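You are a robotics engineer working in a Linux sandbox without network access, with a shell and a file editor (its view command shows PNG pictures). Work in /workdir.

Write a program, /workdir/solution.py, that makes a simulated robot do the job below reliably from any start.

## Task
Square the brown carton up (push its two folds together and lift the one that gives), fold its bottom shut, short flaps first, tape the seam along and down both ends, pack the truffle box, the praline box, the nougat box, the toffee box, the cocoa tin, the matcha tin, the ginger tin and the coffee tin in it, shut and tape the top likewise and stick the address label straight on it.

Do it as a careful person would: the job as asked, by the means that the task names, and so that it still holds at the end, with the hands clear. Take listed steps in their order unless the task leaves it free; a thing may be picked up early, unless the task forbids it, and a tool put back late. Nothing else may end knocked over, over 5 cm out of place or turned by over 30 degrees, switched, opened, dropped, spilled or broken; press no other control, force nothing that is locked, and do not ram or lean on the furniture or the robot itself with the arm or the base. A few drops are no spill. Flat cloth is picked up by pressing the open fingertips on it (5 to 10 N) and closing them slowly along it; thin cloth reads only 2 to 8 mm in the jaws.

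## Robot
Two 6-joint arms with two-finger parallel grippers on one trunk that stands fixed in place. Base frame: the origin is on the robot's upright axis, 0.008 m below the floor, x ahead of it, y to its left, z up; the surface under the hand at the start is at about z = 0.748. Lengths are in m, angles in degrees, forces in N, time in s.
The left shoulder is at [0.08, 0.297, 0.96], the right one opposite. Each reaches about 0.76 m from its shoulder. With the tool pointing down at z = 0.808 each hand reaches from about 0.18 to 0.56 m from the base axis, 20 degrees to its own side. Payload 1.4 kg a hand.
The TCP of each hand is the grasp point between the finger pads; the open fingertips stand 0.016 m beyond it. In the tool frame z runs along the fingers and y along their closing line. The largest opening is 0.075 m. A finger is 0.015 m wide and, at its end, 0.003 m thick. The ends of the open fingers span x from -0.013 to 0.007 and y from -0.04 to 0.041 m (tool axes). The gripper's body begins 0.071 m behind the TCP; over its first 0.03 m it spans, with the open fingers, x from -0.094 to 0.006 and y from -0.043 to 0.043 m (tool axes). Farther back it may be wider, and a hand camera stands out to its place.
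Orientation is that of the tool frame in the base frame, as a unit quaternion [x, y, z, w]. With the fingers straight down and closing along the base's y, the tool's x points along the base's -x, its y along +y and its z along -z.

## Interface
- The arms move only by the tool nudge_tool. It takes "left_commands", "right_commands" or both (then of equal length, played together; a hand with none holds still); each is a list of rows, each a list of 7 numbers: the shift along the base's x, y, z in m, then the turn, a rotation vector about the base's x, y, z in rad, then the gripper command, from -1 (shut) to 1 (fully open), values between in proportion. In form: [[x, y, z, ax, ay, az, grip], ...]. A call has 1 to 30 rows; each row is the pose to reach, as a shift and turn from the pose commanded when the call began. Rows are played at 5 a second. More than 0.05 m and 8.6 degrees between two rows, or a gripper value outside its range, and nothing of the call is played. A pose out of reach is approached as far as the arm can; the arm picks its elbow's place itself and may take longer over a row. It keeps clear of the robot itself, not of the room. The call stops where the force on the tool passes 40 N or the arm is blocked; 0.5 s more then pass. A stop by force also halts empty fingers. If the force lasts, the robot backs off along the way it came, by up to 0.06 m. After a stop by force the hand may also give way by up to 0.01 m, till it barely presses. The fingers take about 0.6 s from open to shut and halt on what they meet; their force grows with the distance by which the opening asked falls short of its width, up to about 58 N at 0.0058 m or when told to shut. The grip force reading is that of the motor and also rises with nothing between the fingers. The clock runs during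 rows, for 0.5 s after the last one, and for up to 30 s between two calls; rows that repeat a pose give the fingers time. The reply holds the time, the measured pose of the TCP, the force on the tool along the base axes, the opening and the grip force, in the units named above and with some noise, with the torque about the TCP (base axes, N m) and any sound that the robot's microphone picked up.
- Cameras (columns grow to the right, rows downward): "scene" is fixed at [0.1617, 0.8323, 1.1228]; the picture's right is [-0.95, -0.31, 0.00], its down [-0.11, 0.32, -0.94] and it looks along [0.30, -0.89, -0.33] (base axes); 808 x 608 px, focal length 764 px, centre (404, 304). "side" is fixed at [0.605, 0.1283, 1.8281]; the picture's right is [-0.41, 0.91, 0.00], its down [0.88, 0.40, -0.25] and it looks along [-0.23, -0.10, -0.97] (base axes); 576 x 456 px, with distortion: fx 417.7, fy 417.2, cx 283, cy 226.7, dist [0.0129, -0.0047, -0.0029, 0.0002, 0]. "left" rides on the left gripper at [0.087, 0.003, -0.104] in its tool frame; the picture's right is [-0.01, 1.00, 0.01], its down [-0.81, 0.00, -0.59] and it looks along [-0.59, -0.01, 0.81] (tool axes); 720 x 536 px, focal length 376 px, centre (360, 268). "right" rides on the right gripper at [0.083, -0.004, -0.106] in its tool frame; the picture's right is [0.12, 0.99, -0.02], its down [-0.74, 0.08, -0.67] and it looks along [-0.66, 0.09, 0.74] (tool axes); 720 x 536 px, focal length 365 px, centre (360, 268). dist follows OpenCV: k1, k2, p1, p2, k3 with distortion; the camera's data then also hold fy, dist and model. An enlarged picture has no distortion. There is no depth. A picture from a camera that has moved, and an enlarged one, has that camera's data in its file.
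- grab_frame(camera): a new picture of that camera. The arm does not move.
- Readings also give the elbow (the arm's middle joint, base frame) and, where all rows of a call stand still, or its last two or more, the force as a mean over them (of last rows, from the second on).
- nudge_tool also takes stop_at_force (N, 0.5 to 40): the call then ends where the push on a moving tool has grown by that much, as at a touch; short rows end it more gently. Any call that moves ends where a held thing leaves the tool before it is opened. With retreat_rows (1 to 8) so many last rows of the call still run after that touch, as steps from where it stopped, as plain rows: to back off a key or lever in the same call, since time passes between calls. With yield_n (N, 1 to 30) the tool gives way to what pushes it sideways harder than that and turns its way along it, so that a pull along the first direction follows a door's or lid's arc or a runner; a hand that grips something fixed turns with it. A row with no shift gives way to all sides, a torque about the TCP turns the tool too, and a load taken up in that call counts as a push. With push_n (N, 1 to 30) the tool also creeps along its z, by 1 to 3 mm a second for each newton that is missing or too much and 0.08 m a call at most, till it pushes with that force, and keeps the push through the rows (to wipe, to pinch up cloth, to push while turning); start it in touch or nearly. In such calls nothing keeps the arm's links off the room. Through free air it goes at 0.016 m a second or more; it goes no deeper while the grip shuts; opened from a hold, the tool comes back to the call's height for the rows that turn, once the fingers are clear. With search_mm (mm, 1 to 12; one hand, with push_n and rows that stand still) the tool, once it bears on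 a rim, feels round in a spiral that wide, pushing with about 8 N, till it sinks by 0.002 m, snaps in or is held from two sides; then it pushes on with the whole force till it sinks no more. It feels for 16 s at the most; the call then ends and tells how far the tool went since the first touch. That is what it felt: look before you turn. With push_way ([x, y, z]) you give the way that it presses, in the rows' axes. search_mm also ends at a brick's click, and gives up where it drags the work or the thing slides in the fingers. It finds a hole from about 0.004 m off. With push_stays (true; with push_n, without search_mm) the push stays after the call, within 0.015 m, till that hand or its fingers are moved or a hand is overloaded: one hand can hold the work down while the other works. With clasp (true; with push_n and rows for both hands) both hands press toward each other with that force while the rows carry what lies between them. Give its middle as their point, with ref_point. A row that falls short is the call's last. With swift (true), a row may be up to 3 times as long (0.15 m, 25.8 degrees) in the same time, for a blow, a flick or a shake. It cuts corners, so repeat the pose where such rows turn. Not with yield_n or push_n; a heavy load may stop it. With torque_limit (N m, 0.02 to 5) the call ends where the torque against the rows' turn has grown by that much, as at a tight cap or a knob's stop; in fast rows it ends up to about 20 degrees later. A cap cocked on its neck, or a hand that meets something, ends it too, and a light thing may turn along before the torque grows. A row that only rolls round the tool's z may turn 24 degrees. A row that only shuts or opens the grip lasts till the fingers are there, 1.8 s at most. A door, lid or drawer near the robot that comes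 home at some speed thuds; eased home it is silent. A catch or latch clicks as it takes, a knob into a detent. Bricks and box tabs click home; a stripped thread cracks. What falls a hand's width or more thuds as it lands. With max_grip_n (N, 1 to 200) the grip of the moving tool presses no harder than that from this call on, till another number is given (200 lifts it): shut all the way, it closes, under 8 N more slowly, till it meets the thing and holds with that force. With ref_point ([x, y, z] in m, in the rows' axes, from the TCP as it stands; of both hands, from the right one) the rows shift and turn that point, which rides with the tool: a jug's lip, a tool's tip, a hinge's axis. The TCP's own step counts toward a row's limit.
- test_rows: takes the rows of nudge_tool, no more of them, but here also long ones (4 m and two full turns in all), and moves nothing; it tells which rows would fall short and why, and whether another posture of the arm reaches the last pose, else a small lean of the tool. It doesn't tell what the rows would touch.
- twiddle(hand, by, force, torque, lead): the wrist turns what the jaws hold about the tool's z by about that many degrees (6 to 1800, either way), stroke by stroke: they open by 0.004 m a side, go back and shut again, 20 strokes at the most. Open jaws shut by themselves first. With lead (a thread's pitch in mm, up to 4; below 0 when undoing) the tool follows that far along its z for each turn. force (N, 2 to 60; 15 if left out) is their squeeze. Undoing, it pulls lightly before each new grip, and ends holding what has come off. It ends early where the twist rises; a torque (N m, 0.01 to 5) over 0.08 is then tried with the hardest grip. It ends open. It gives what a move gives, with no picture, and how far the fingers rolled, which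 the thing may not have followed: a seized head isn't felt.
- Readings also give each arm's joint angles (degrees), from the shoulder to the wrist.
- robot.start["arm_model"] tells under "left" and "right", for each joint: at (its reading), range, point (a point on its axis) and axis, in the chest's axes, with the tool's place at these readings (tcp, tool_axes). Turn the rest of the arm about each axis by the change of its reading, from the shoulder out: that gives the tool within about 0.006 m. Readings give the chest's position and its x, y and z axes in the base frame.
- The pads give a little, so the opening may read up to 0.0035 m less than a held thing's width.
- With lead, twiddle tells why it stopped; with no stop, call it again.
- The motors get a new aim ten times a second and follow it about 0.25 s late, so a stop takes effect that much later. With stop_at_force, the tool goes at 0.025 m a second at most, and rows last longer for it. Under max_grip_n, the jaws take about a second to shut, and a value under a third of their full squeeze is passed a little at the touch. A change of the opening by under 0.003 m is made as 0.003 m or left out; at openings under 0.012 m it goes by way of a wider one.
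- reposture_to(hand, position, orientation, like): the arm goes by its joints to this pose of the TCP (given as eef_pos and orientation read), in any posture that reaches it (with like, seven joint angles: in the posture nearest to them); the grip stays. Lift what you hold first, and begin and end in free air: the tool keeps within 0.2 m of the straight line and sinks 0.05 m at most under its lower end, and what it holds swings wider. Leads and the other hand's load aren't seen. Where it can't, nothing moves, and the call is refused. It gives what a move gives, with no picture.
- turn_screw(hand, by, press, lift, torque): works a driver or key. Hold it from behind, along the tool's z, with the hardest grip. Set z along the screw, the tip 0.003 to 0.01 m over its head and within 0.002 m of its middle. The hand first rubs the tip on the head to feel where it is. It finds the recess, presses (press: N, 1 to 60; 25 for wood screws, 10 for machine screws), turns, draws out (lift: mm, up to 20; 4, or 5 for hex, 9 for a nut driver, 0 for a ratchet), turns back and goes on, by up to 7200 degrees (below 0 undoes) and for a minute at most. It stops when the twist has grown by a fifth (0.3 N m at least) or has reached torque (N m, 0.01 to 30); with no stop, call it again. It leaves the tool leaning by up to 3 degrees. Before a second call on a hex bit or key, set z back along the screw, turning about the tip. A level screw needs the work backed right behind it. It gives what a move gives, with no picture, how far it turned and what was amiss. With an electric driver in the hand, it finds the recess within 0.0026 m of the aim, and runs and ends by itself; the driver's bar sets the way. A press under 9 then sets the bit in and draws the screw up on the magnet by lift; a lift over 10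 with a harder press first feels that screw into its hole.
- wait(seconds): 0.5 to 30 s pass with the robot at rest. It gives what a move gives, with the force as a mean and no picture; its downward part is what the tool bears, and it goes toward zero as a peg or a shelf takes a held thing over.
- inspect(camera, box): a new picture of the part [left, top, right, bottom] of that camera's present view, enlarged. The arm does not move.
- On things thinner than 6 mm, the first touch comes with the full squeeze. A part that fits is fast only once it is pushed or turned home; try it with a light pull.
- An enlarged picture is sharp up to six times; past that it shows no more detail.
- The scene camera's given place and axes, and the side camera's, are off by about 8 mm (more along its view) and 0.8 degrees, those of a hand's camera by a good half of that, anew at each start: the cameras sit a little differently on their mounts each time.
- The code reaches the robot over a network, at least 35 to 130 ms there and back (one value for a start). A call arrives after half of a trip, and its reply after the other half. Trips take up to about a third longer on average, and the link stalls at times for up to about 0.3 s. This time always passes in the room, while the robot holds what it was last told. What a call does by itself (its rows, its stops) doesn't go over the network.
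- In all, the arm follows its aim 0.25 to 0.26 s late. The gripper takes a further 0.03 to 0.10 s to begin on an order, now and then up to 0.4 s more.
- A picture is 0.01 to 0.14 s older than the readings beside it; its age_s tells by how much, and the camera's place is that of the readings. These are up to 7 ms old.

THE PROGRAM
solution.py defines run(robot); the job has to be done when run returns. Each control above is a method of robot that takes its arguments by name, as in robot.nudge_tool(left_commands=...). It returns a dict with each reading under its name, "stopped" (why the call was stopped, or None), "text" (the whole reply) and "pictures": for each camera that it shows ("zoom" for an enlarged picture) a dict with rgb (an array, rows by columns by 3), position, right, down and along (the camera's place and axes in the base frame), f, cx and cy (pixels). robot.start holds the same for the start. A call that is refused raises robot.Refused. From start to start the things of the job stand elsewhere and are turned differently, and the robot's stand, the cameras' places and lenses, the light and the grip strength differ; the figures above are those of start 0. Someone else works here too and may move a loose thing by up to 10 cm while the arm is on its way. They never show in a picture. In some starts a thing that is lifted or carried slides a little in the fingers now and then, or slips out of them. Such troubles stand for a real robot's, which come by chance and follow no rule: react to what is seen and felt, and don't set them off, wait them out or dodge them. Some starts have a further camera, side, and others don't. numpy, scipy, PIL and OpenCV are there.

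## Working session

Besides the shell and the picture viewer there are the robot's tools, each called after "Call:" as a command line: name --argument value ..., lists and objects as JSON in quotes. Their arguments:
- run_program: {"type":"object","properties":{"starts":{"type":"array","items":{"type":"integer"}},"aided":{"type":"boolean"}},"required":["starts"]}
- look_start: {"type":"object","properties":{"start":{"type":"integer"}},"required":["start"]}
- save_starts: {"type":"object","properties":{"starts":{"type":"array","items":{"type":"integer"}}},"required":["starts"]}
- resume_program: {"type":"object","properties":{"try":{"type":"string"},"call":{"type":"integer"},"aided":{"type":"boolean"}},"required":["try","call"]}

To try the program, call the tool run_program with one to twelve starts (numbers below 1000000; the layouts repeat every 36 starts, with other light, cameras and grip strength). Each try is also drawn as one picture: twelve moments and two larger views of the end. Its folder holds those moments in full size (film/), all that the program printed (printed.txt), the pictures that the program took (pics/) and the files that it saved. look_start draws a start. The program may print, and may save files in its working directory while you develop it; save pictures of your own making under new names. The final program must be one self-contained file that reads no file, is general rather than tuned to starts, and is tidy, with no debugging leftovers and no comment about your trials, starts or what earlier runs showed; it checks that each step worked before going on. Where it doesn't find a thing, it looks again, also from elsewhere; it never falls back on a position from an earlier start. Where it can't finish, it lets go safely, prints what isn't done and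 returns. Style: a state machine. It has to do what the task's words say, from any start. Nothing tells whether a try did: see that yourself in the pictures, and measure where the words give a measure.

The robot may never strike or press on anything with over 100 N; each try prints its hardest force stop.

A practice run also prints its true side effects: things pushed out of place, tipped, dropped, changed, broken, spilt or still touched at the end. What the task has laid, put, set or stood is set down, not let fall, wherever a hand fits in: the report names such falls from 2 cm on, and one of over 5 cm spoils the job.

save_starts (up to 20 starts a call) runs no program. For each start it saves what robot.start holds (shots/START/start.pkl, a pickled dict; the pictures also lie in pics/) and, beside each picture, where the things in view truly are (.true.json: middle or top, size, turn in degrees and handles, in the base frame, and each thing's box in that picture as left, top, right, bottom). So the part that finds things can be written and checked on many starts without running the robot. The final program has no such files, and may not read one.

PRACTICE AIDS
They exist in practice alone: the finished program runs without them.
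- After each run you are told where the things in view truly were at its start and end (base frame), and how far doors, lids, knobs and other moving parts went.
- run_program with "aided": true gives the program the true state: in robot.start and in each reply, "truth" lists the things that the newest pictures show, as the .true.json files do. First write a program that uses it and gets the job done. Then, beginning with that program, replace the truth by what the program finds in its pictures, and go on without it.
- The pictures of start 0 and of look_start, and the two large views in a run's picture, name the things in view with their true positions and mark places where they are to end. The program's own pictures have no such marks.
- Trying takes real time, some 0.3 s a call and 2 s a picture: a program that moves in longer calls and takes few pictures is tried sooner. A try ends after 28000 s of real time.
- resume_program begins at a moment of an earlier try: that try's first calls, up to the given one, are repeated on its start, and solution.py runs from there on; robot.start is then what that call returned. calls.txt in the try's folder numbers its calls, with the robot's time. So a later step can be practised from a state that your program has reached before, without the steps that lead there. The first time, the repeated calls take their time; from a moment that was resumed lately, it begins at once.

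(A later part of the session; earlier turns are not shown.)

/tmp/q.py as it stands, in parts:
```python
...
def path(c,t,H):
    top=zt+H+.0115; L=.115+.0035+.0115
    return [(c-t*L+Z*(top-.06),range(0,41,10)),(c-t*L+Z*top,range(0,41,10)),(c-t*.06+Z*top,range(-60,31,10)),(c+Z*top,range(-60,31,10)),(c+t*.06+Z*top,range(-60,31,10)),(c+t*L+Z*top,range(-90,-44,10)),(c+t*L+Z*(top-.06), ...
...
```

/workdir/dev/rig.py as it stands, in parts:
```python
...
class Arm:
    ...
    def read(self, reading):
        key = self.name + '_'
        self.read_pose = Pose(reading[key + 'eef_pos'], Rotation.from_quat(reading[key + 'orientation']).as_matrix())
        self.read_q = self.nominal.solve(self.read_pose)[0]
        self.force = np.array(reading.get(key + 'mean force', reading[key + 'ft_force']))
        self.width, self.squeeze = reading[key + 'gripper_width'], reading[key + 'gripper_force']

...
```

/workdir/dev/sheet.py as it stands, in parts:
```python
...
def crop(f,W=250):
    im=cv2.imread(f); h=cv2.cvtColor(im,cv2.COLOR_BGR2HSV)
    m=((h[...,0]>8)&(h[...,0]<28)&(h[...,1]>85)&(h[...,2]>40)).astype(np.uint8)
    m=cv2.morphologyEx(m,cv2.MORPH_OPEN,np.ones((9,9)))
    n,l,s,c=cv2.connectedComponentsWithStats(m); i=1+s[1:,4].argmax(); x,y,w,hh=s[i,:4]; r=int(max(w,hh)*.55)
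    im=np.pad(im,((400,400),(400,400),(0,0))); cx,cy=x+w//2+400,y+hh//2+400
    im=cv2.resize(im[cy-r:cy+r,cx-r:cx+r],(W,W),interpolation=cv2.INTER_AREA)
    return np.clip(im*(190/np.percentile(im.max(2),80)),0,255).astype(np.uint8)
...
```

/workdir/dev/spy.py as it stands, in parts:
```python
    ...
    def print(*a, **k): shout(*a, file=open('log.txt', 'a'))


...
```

View /tmp/g3.png

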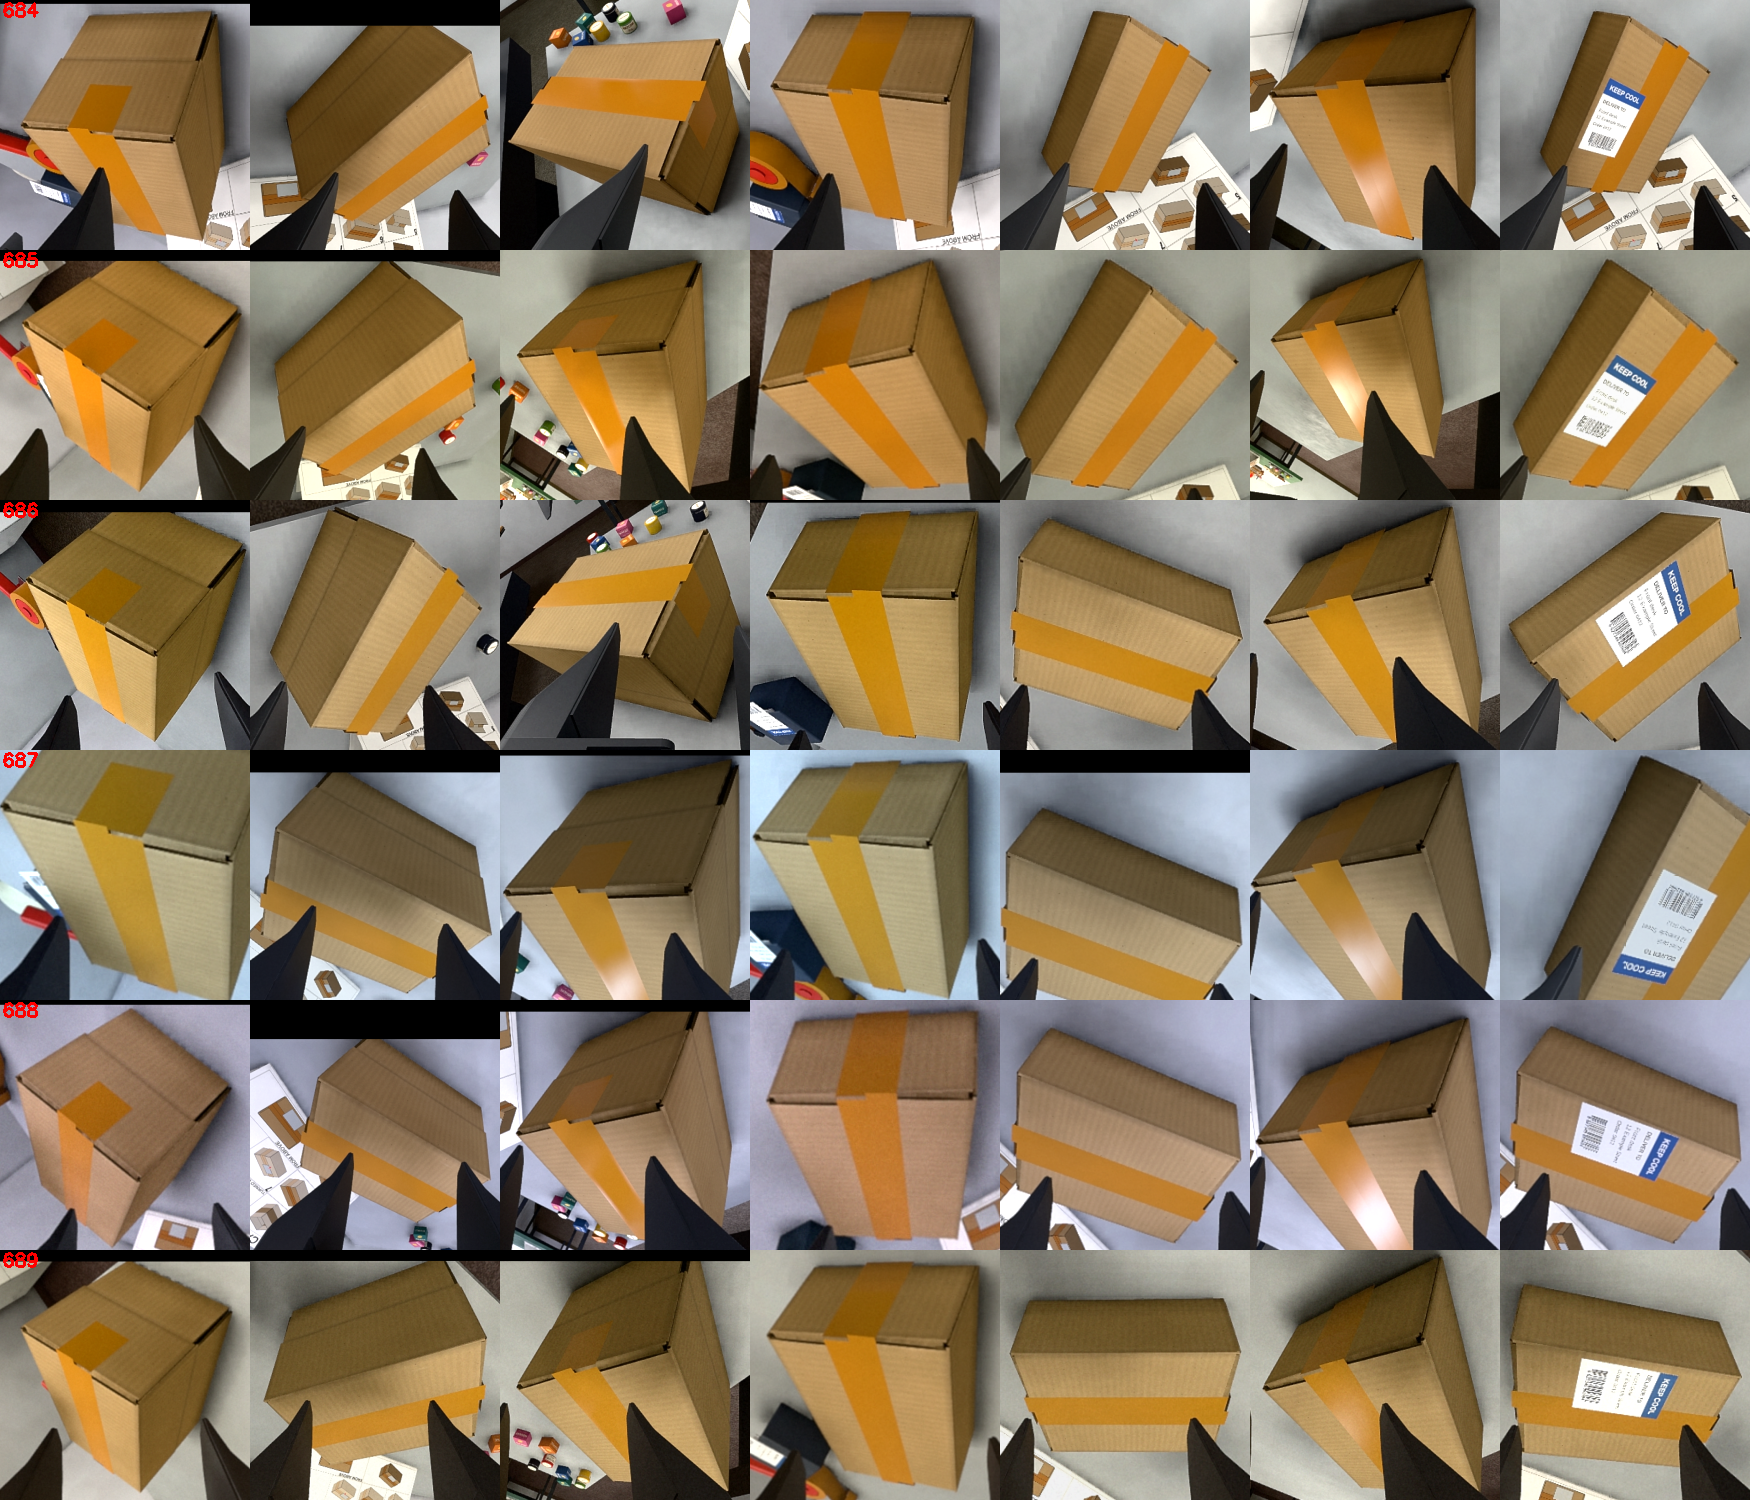

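View /tmp/g4.png

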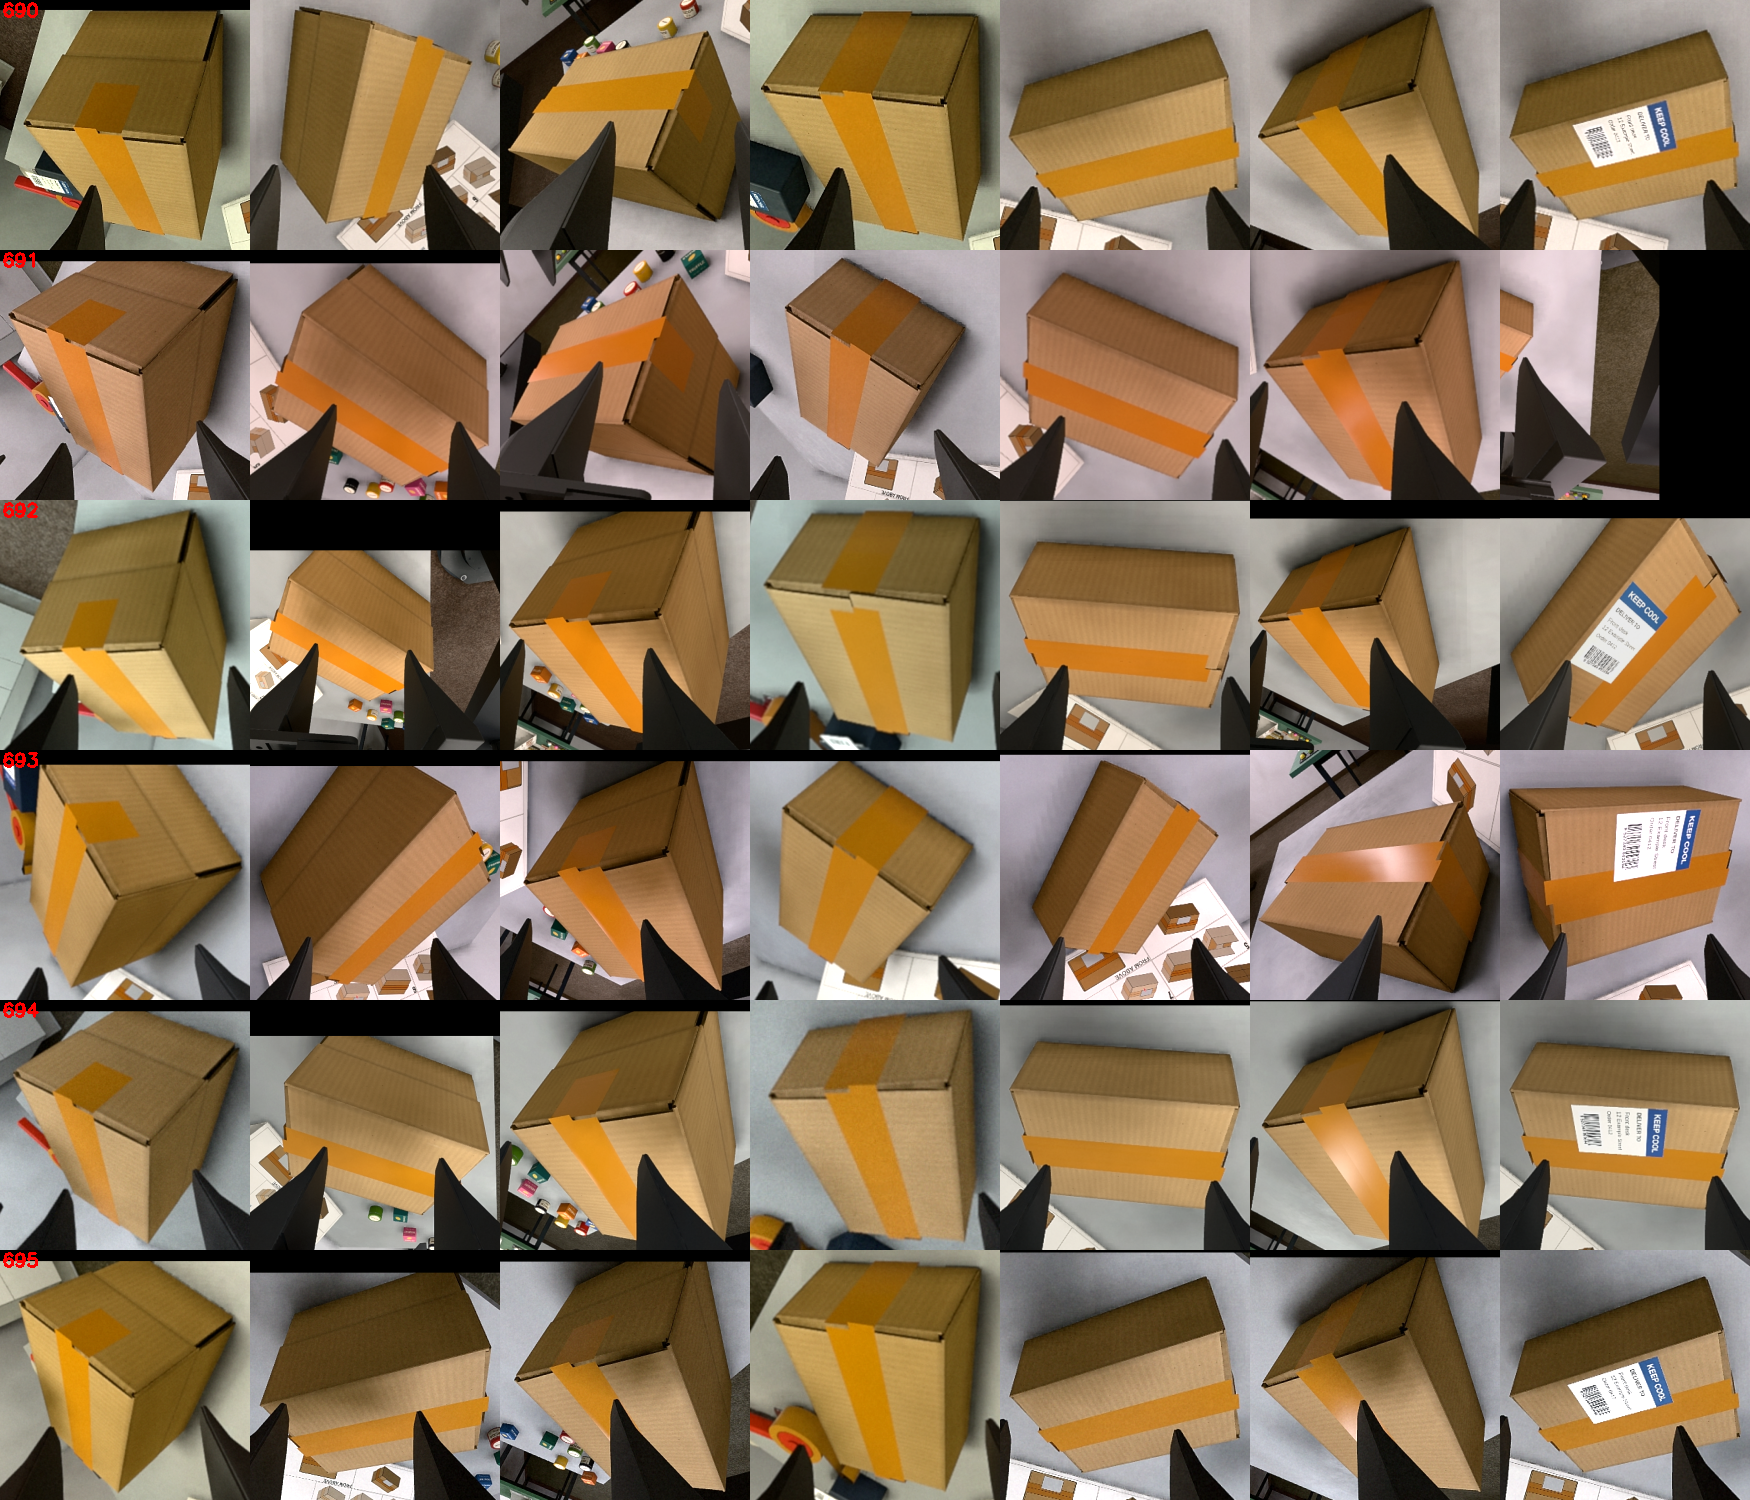

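```bash
cd /workdir && cat > /tmp/pk.py <<'EOF'
import glob,os,cv2,numpy as np
src=open('/workdir/dev/sheet.py').read().split('rows=[]')[0]; exec(src)
def files(s):
    fs=sorted(glob.glob('/workdir/runs/142_start%s/pics/*.png'%s),key=lambda f:int(os.path.basename(f).split('_')[0]))
    return fs,[int(os.path.basename(f).split('_')[0]) for f in fs],''.join(os.path.basename(f).split('_')[1][0] for f in fs)
rows=[]
for s in (685,686,688,690,692,694):
    fs,ns,k=files(s); i=k.rfind('llrs'); idx=[j for j in range(len(k)) if k[j:j+4]=='llrs']; print(s,ns[i])
    a=idx[-2]
    r=np.hstack([crop(fs[j],260) for j in (a+1,a+2,i+4,i+5)]+[cv2.resize(cv2.imread(fs[k.rfind('s')]),(346,260),interpolation=cv2.INTER_AREA)])
    cv2.putText(r,str(s),(2,16),0,.6,(0,0,255),2); rows.append(r)
cv2.imwrite('/tmp/g5.png',np.vstack(rows))
P='/workdir/runs/142_start%s/pics/%s.png'
cv2.imwrite('/tmp/g6.png',np.hstack([crop(P%(692,n),400) for n in ('1008_left','1075_left','1076_right')]+[cv2.resize(cv2.imread(P%(691,'992_right')),(537,400))]))
EOF
python3 /tmp/pk.py
```

```text
685 679
686 806
688 723
690 731
692 765
694 703
```

View /tmp/g5.png

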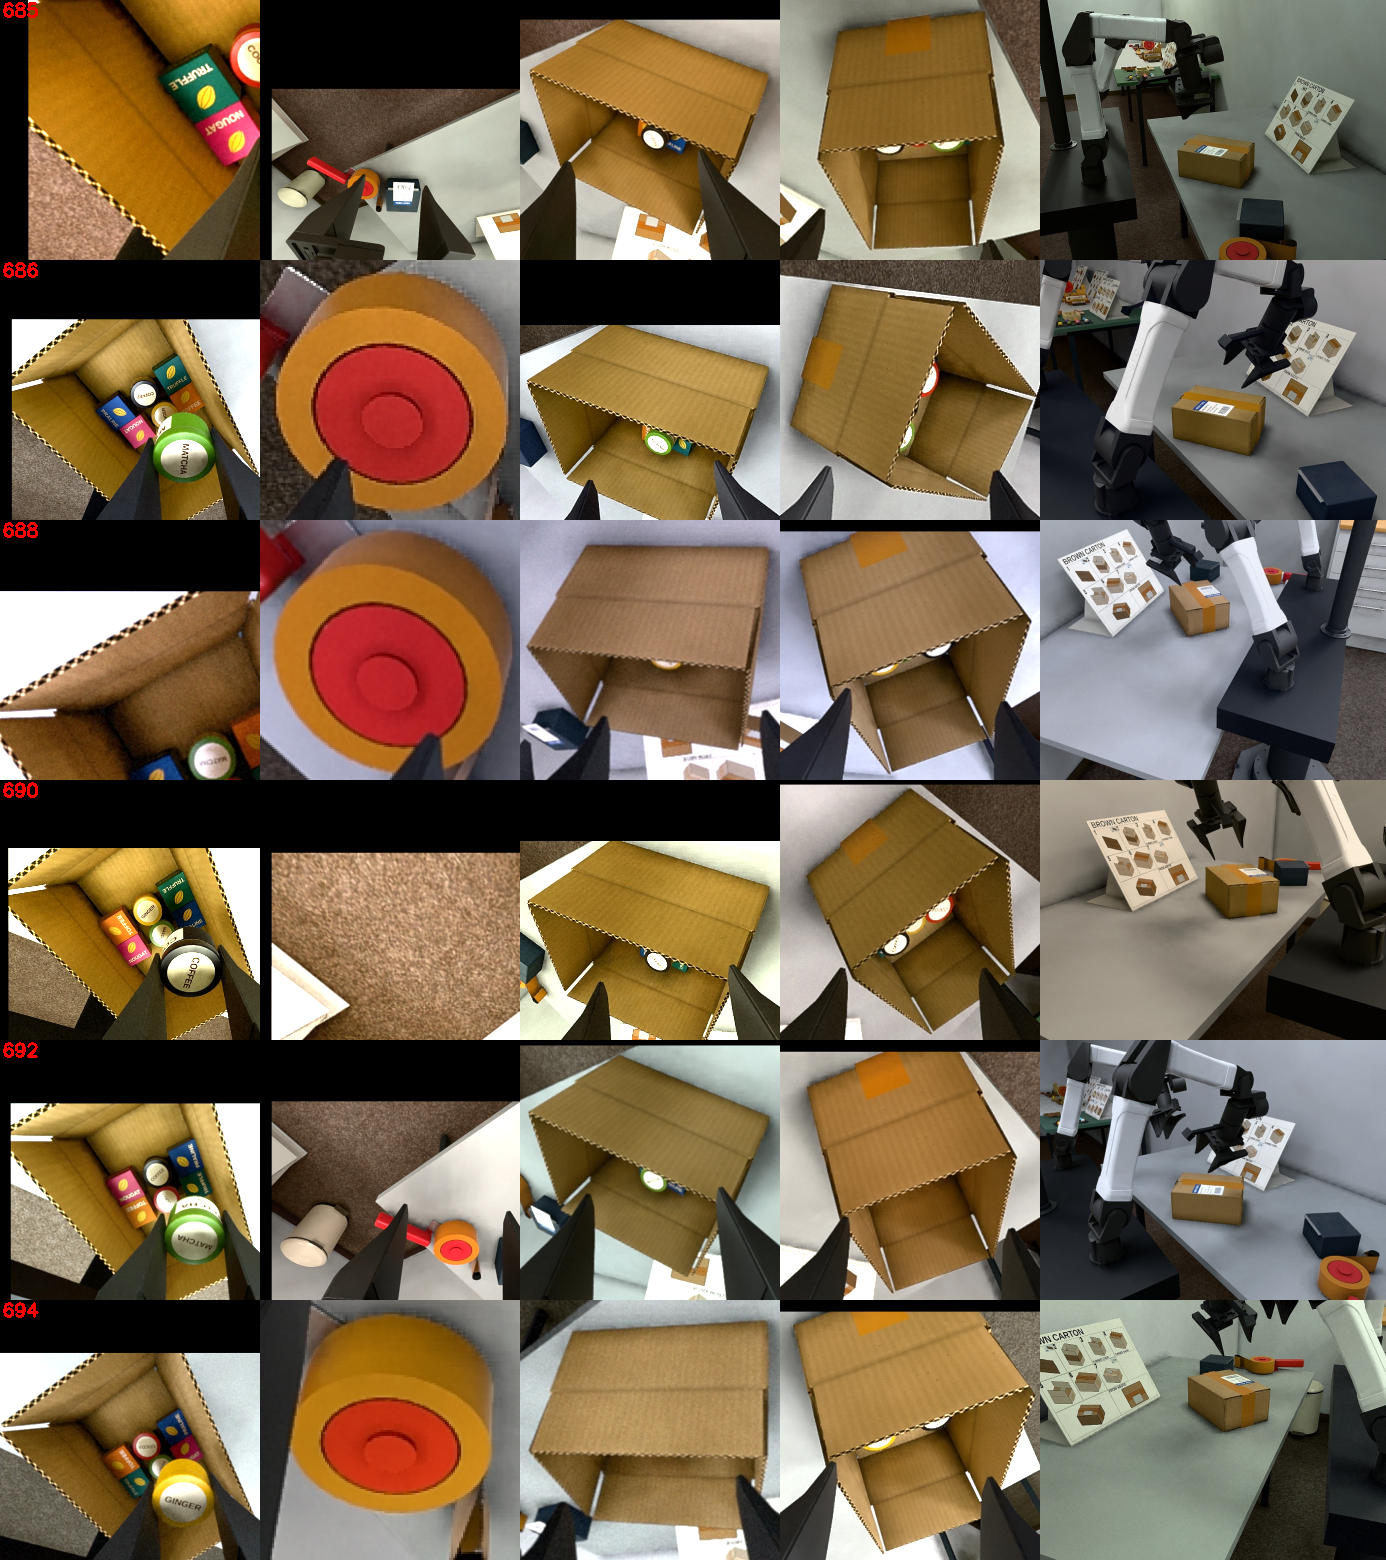

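View /tmp/g6.png

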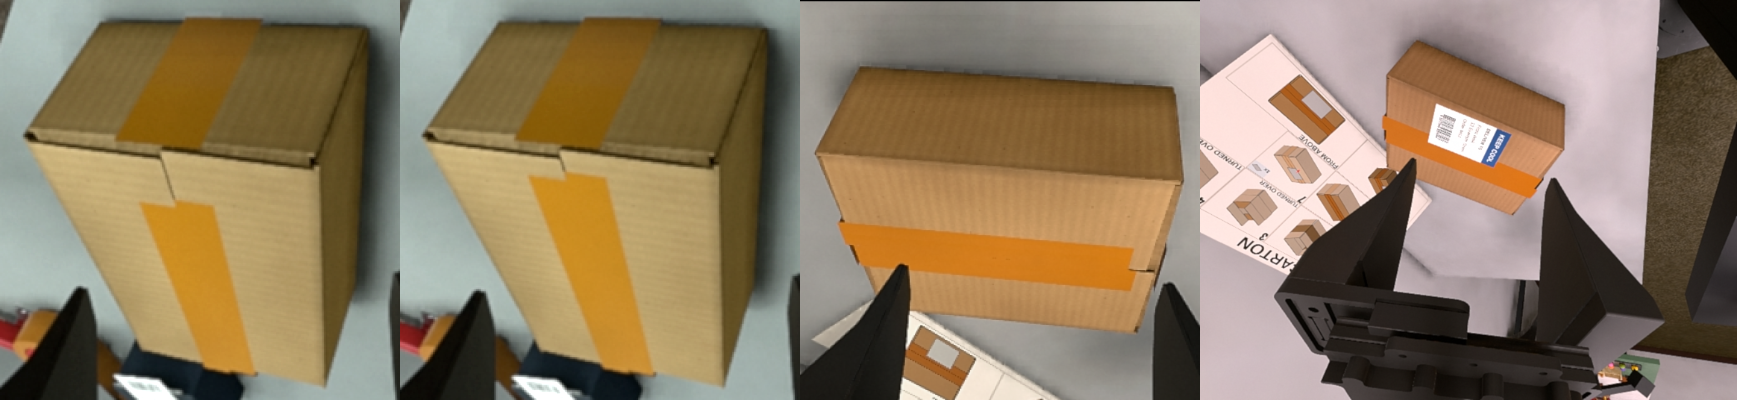

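```bash
cd /workdir && cmp solution.py runs/142_start695/solution.py && echo "solution.py is the file last run"; cat > /tmp/pk2.py <<'EOF'
import glob,os,cv2,numpy as np
rows=[]
for s in (685,688,692):
    fs=sorted(glob.glob('/workdir/runs/142_start%s/pics/*.png'%s),key=lambda f:int(os.path.basename(f).split('_')[0]))
    k=''.join(os.path.basename(f).split('_')[1][0] for f in fs)
    idx=[j for j in range(len(k)) if k[j:j+4]=='llrs']; a,i=idx[-2:]
    ims=[]
    for j in (a+1,i+1,i+7,i+8):
        im=cv2.resize(cv2.imread(fs[j]),(440,328),interpolation=cv2.INTER_AREA); cv2.putText(im,'%s %s'%(s,os.path.basename(fs[j])),(2,16),0,.55,(0,0,255),2); ims.append(im)
    rows.append(np.hstack(ims))
cv2.imwrite('/tmp/g7.png',np.vstack(rows))
EOF
python3 /tmp/pk2.py
```

```text
solution.py is the file last run
```

View /tmp/g7.png

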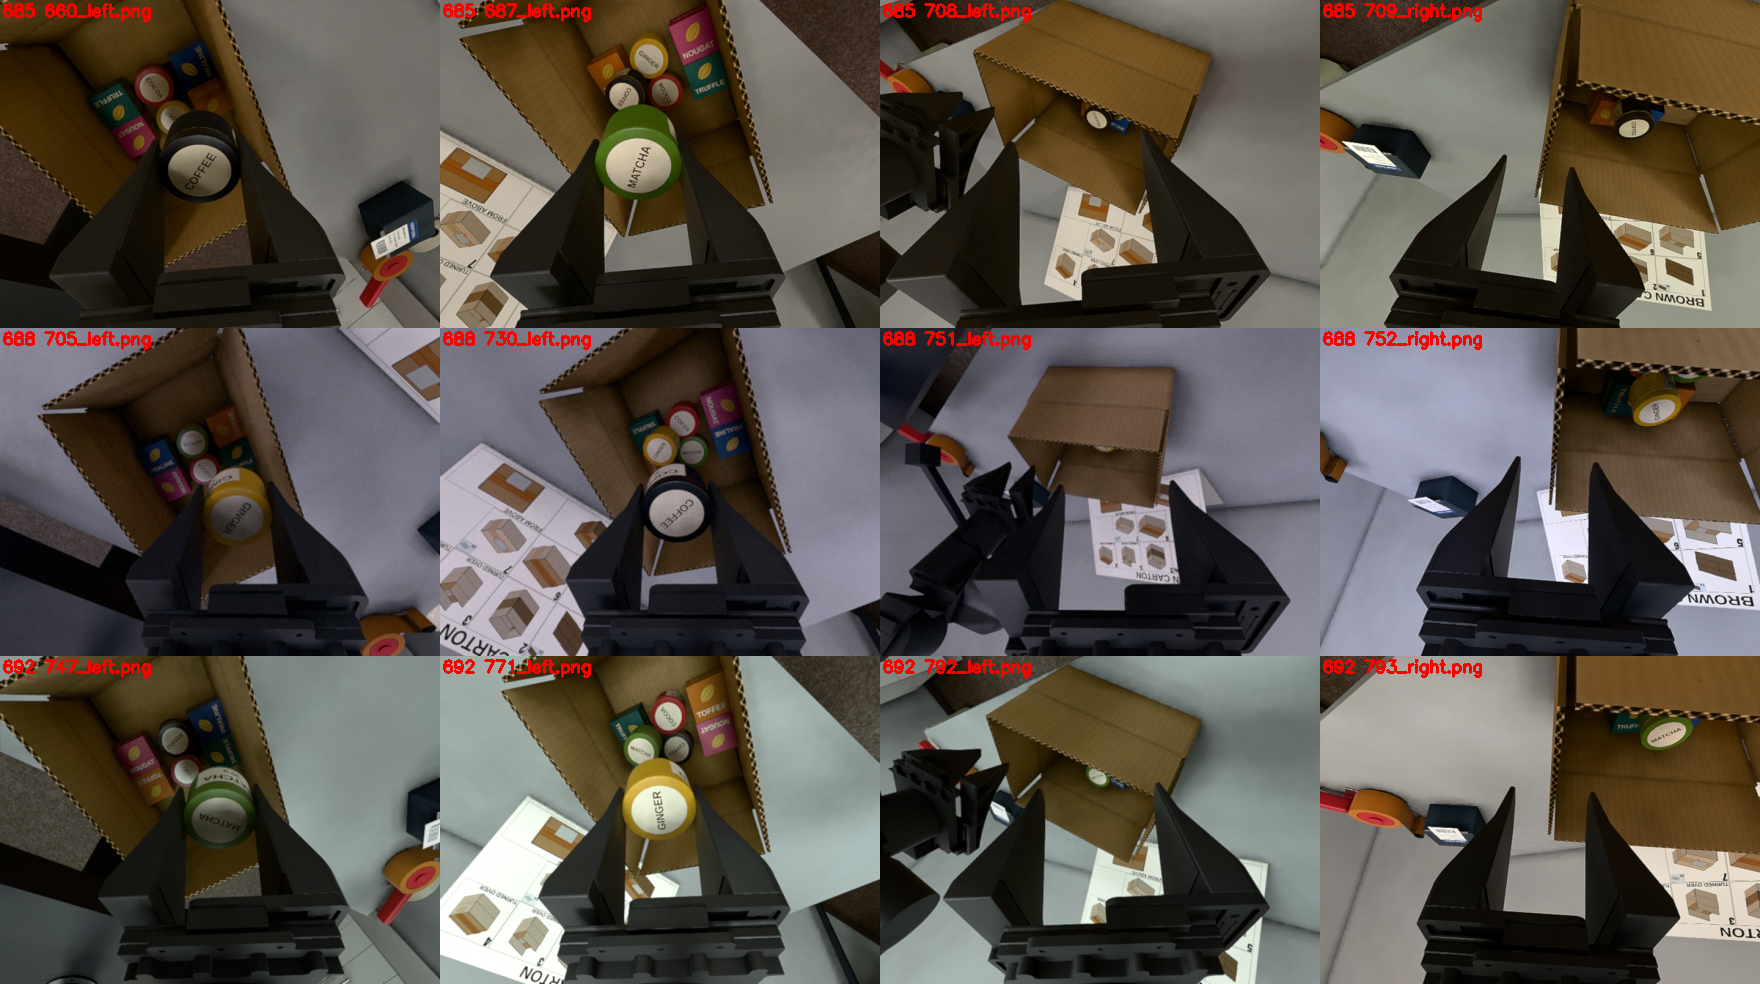

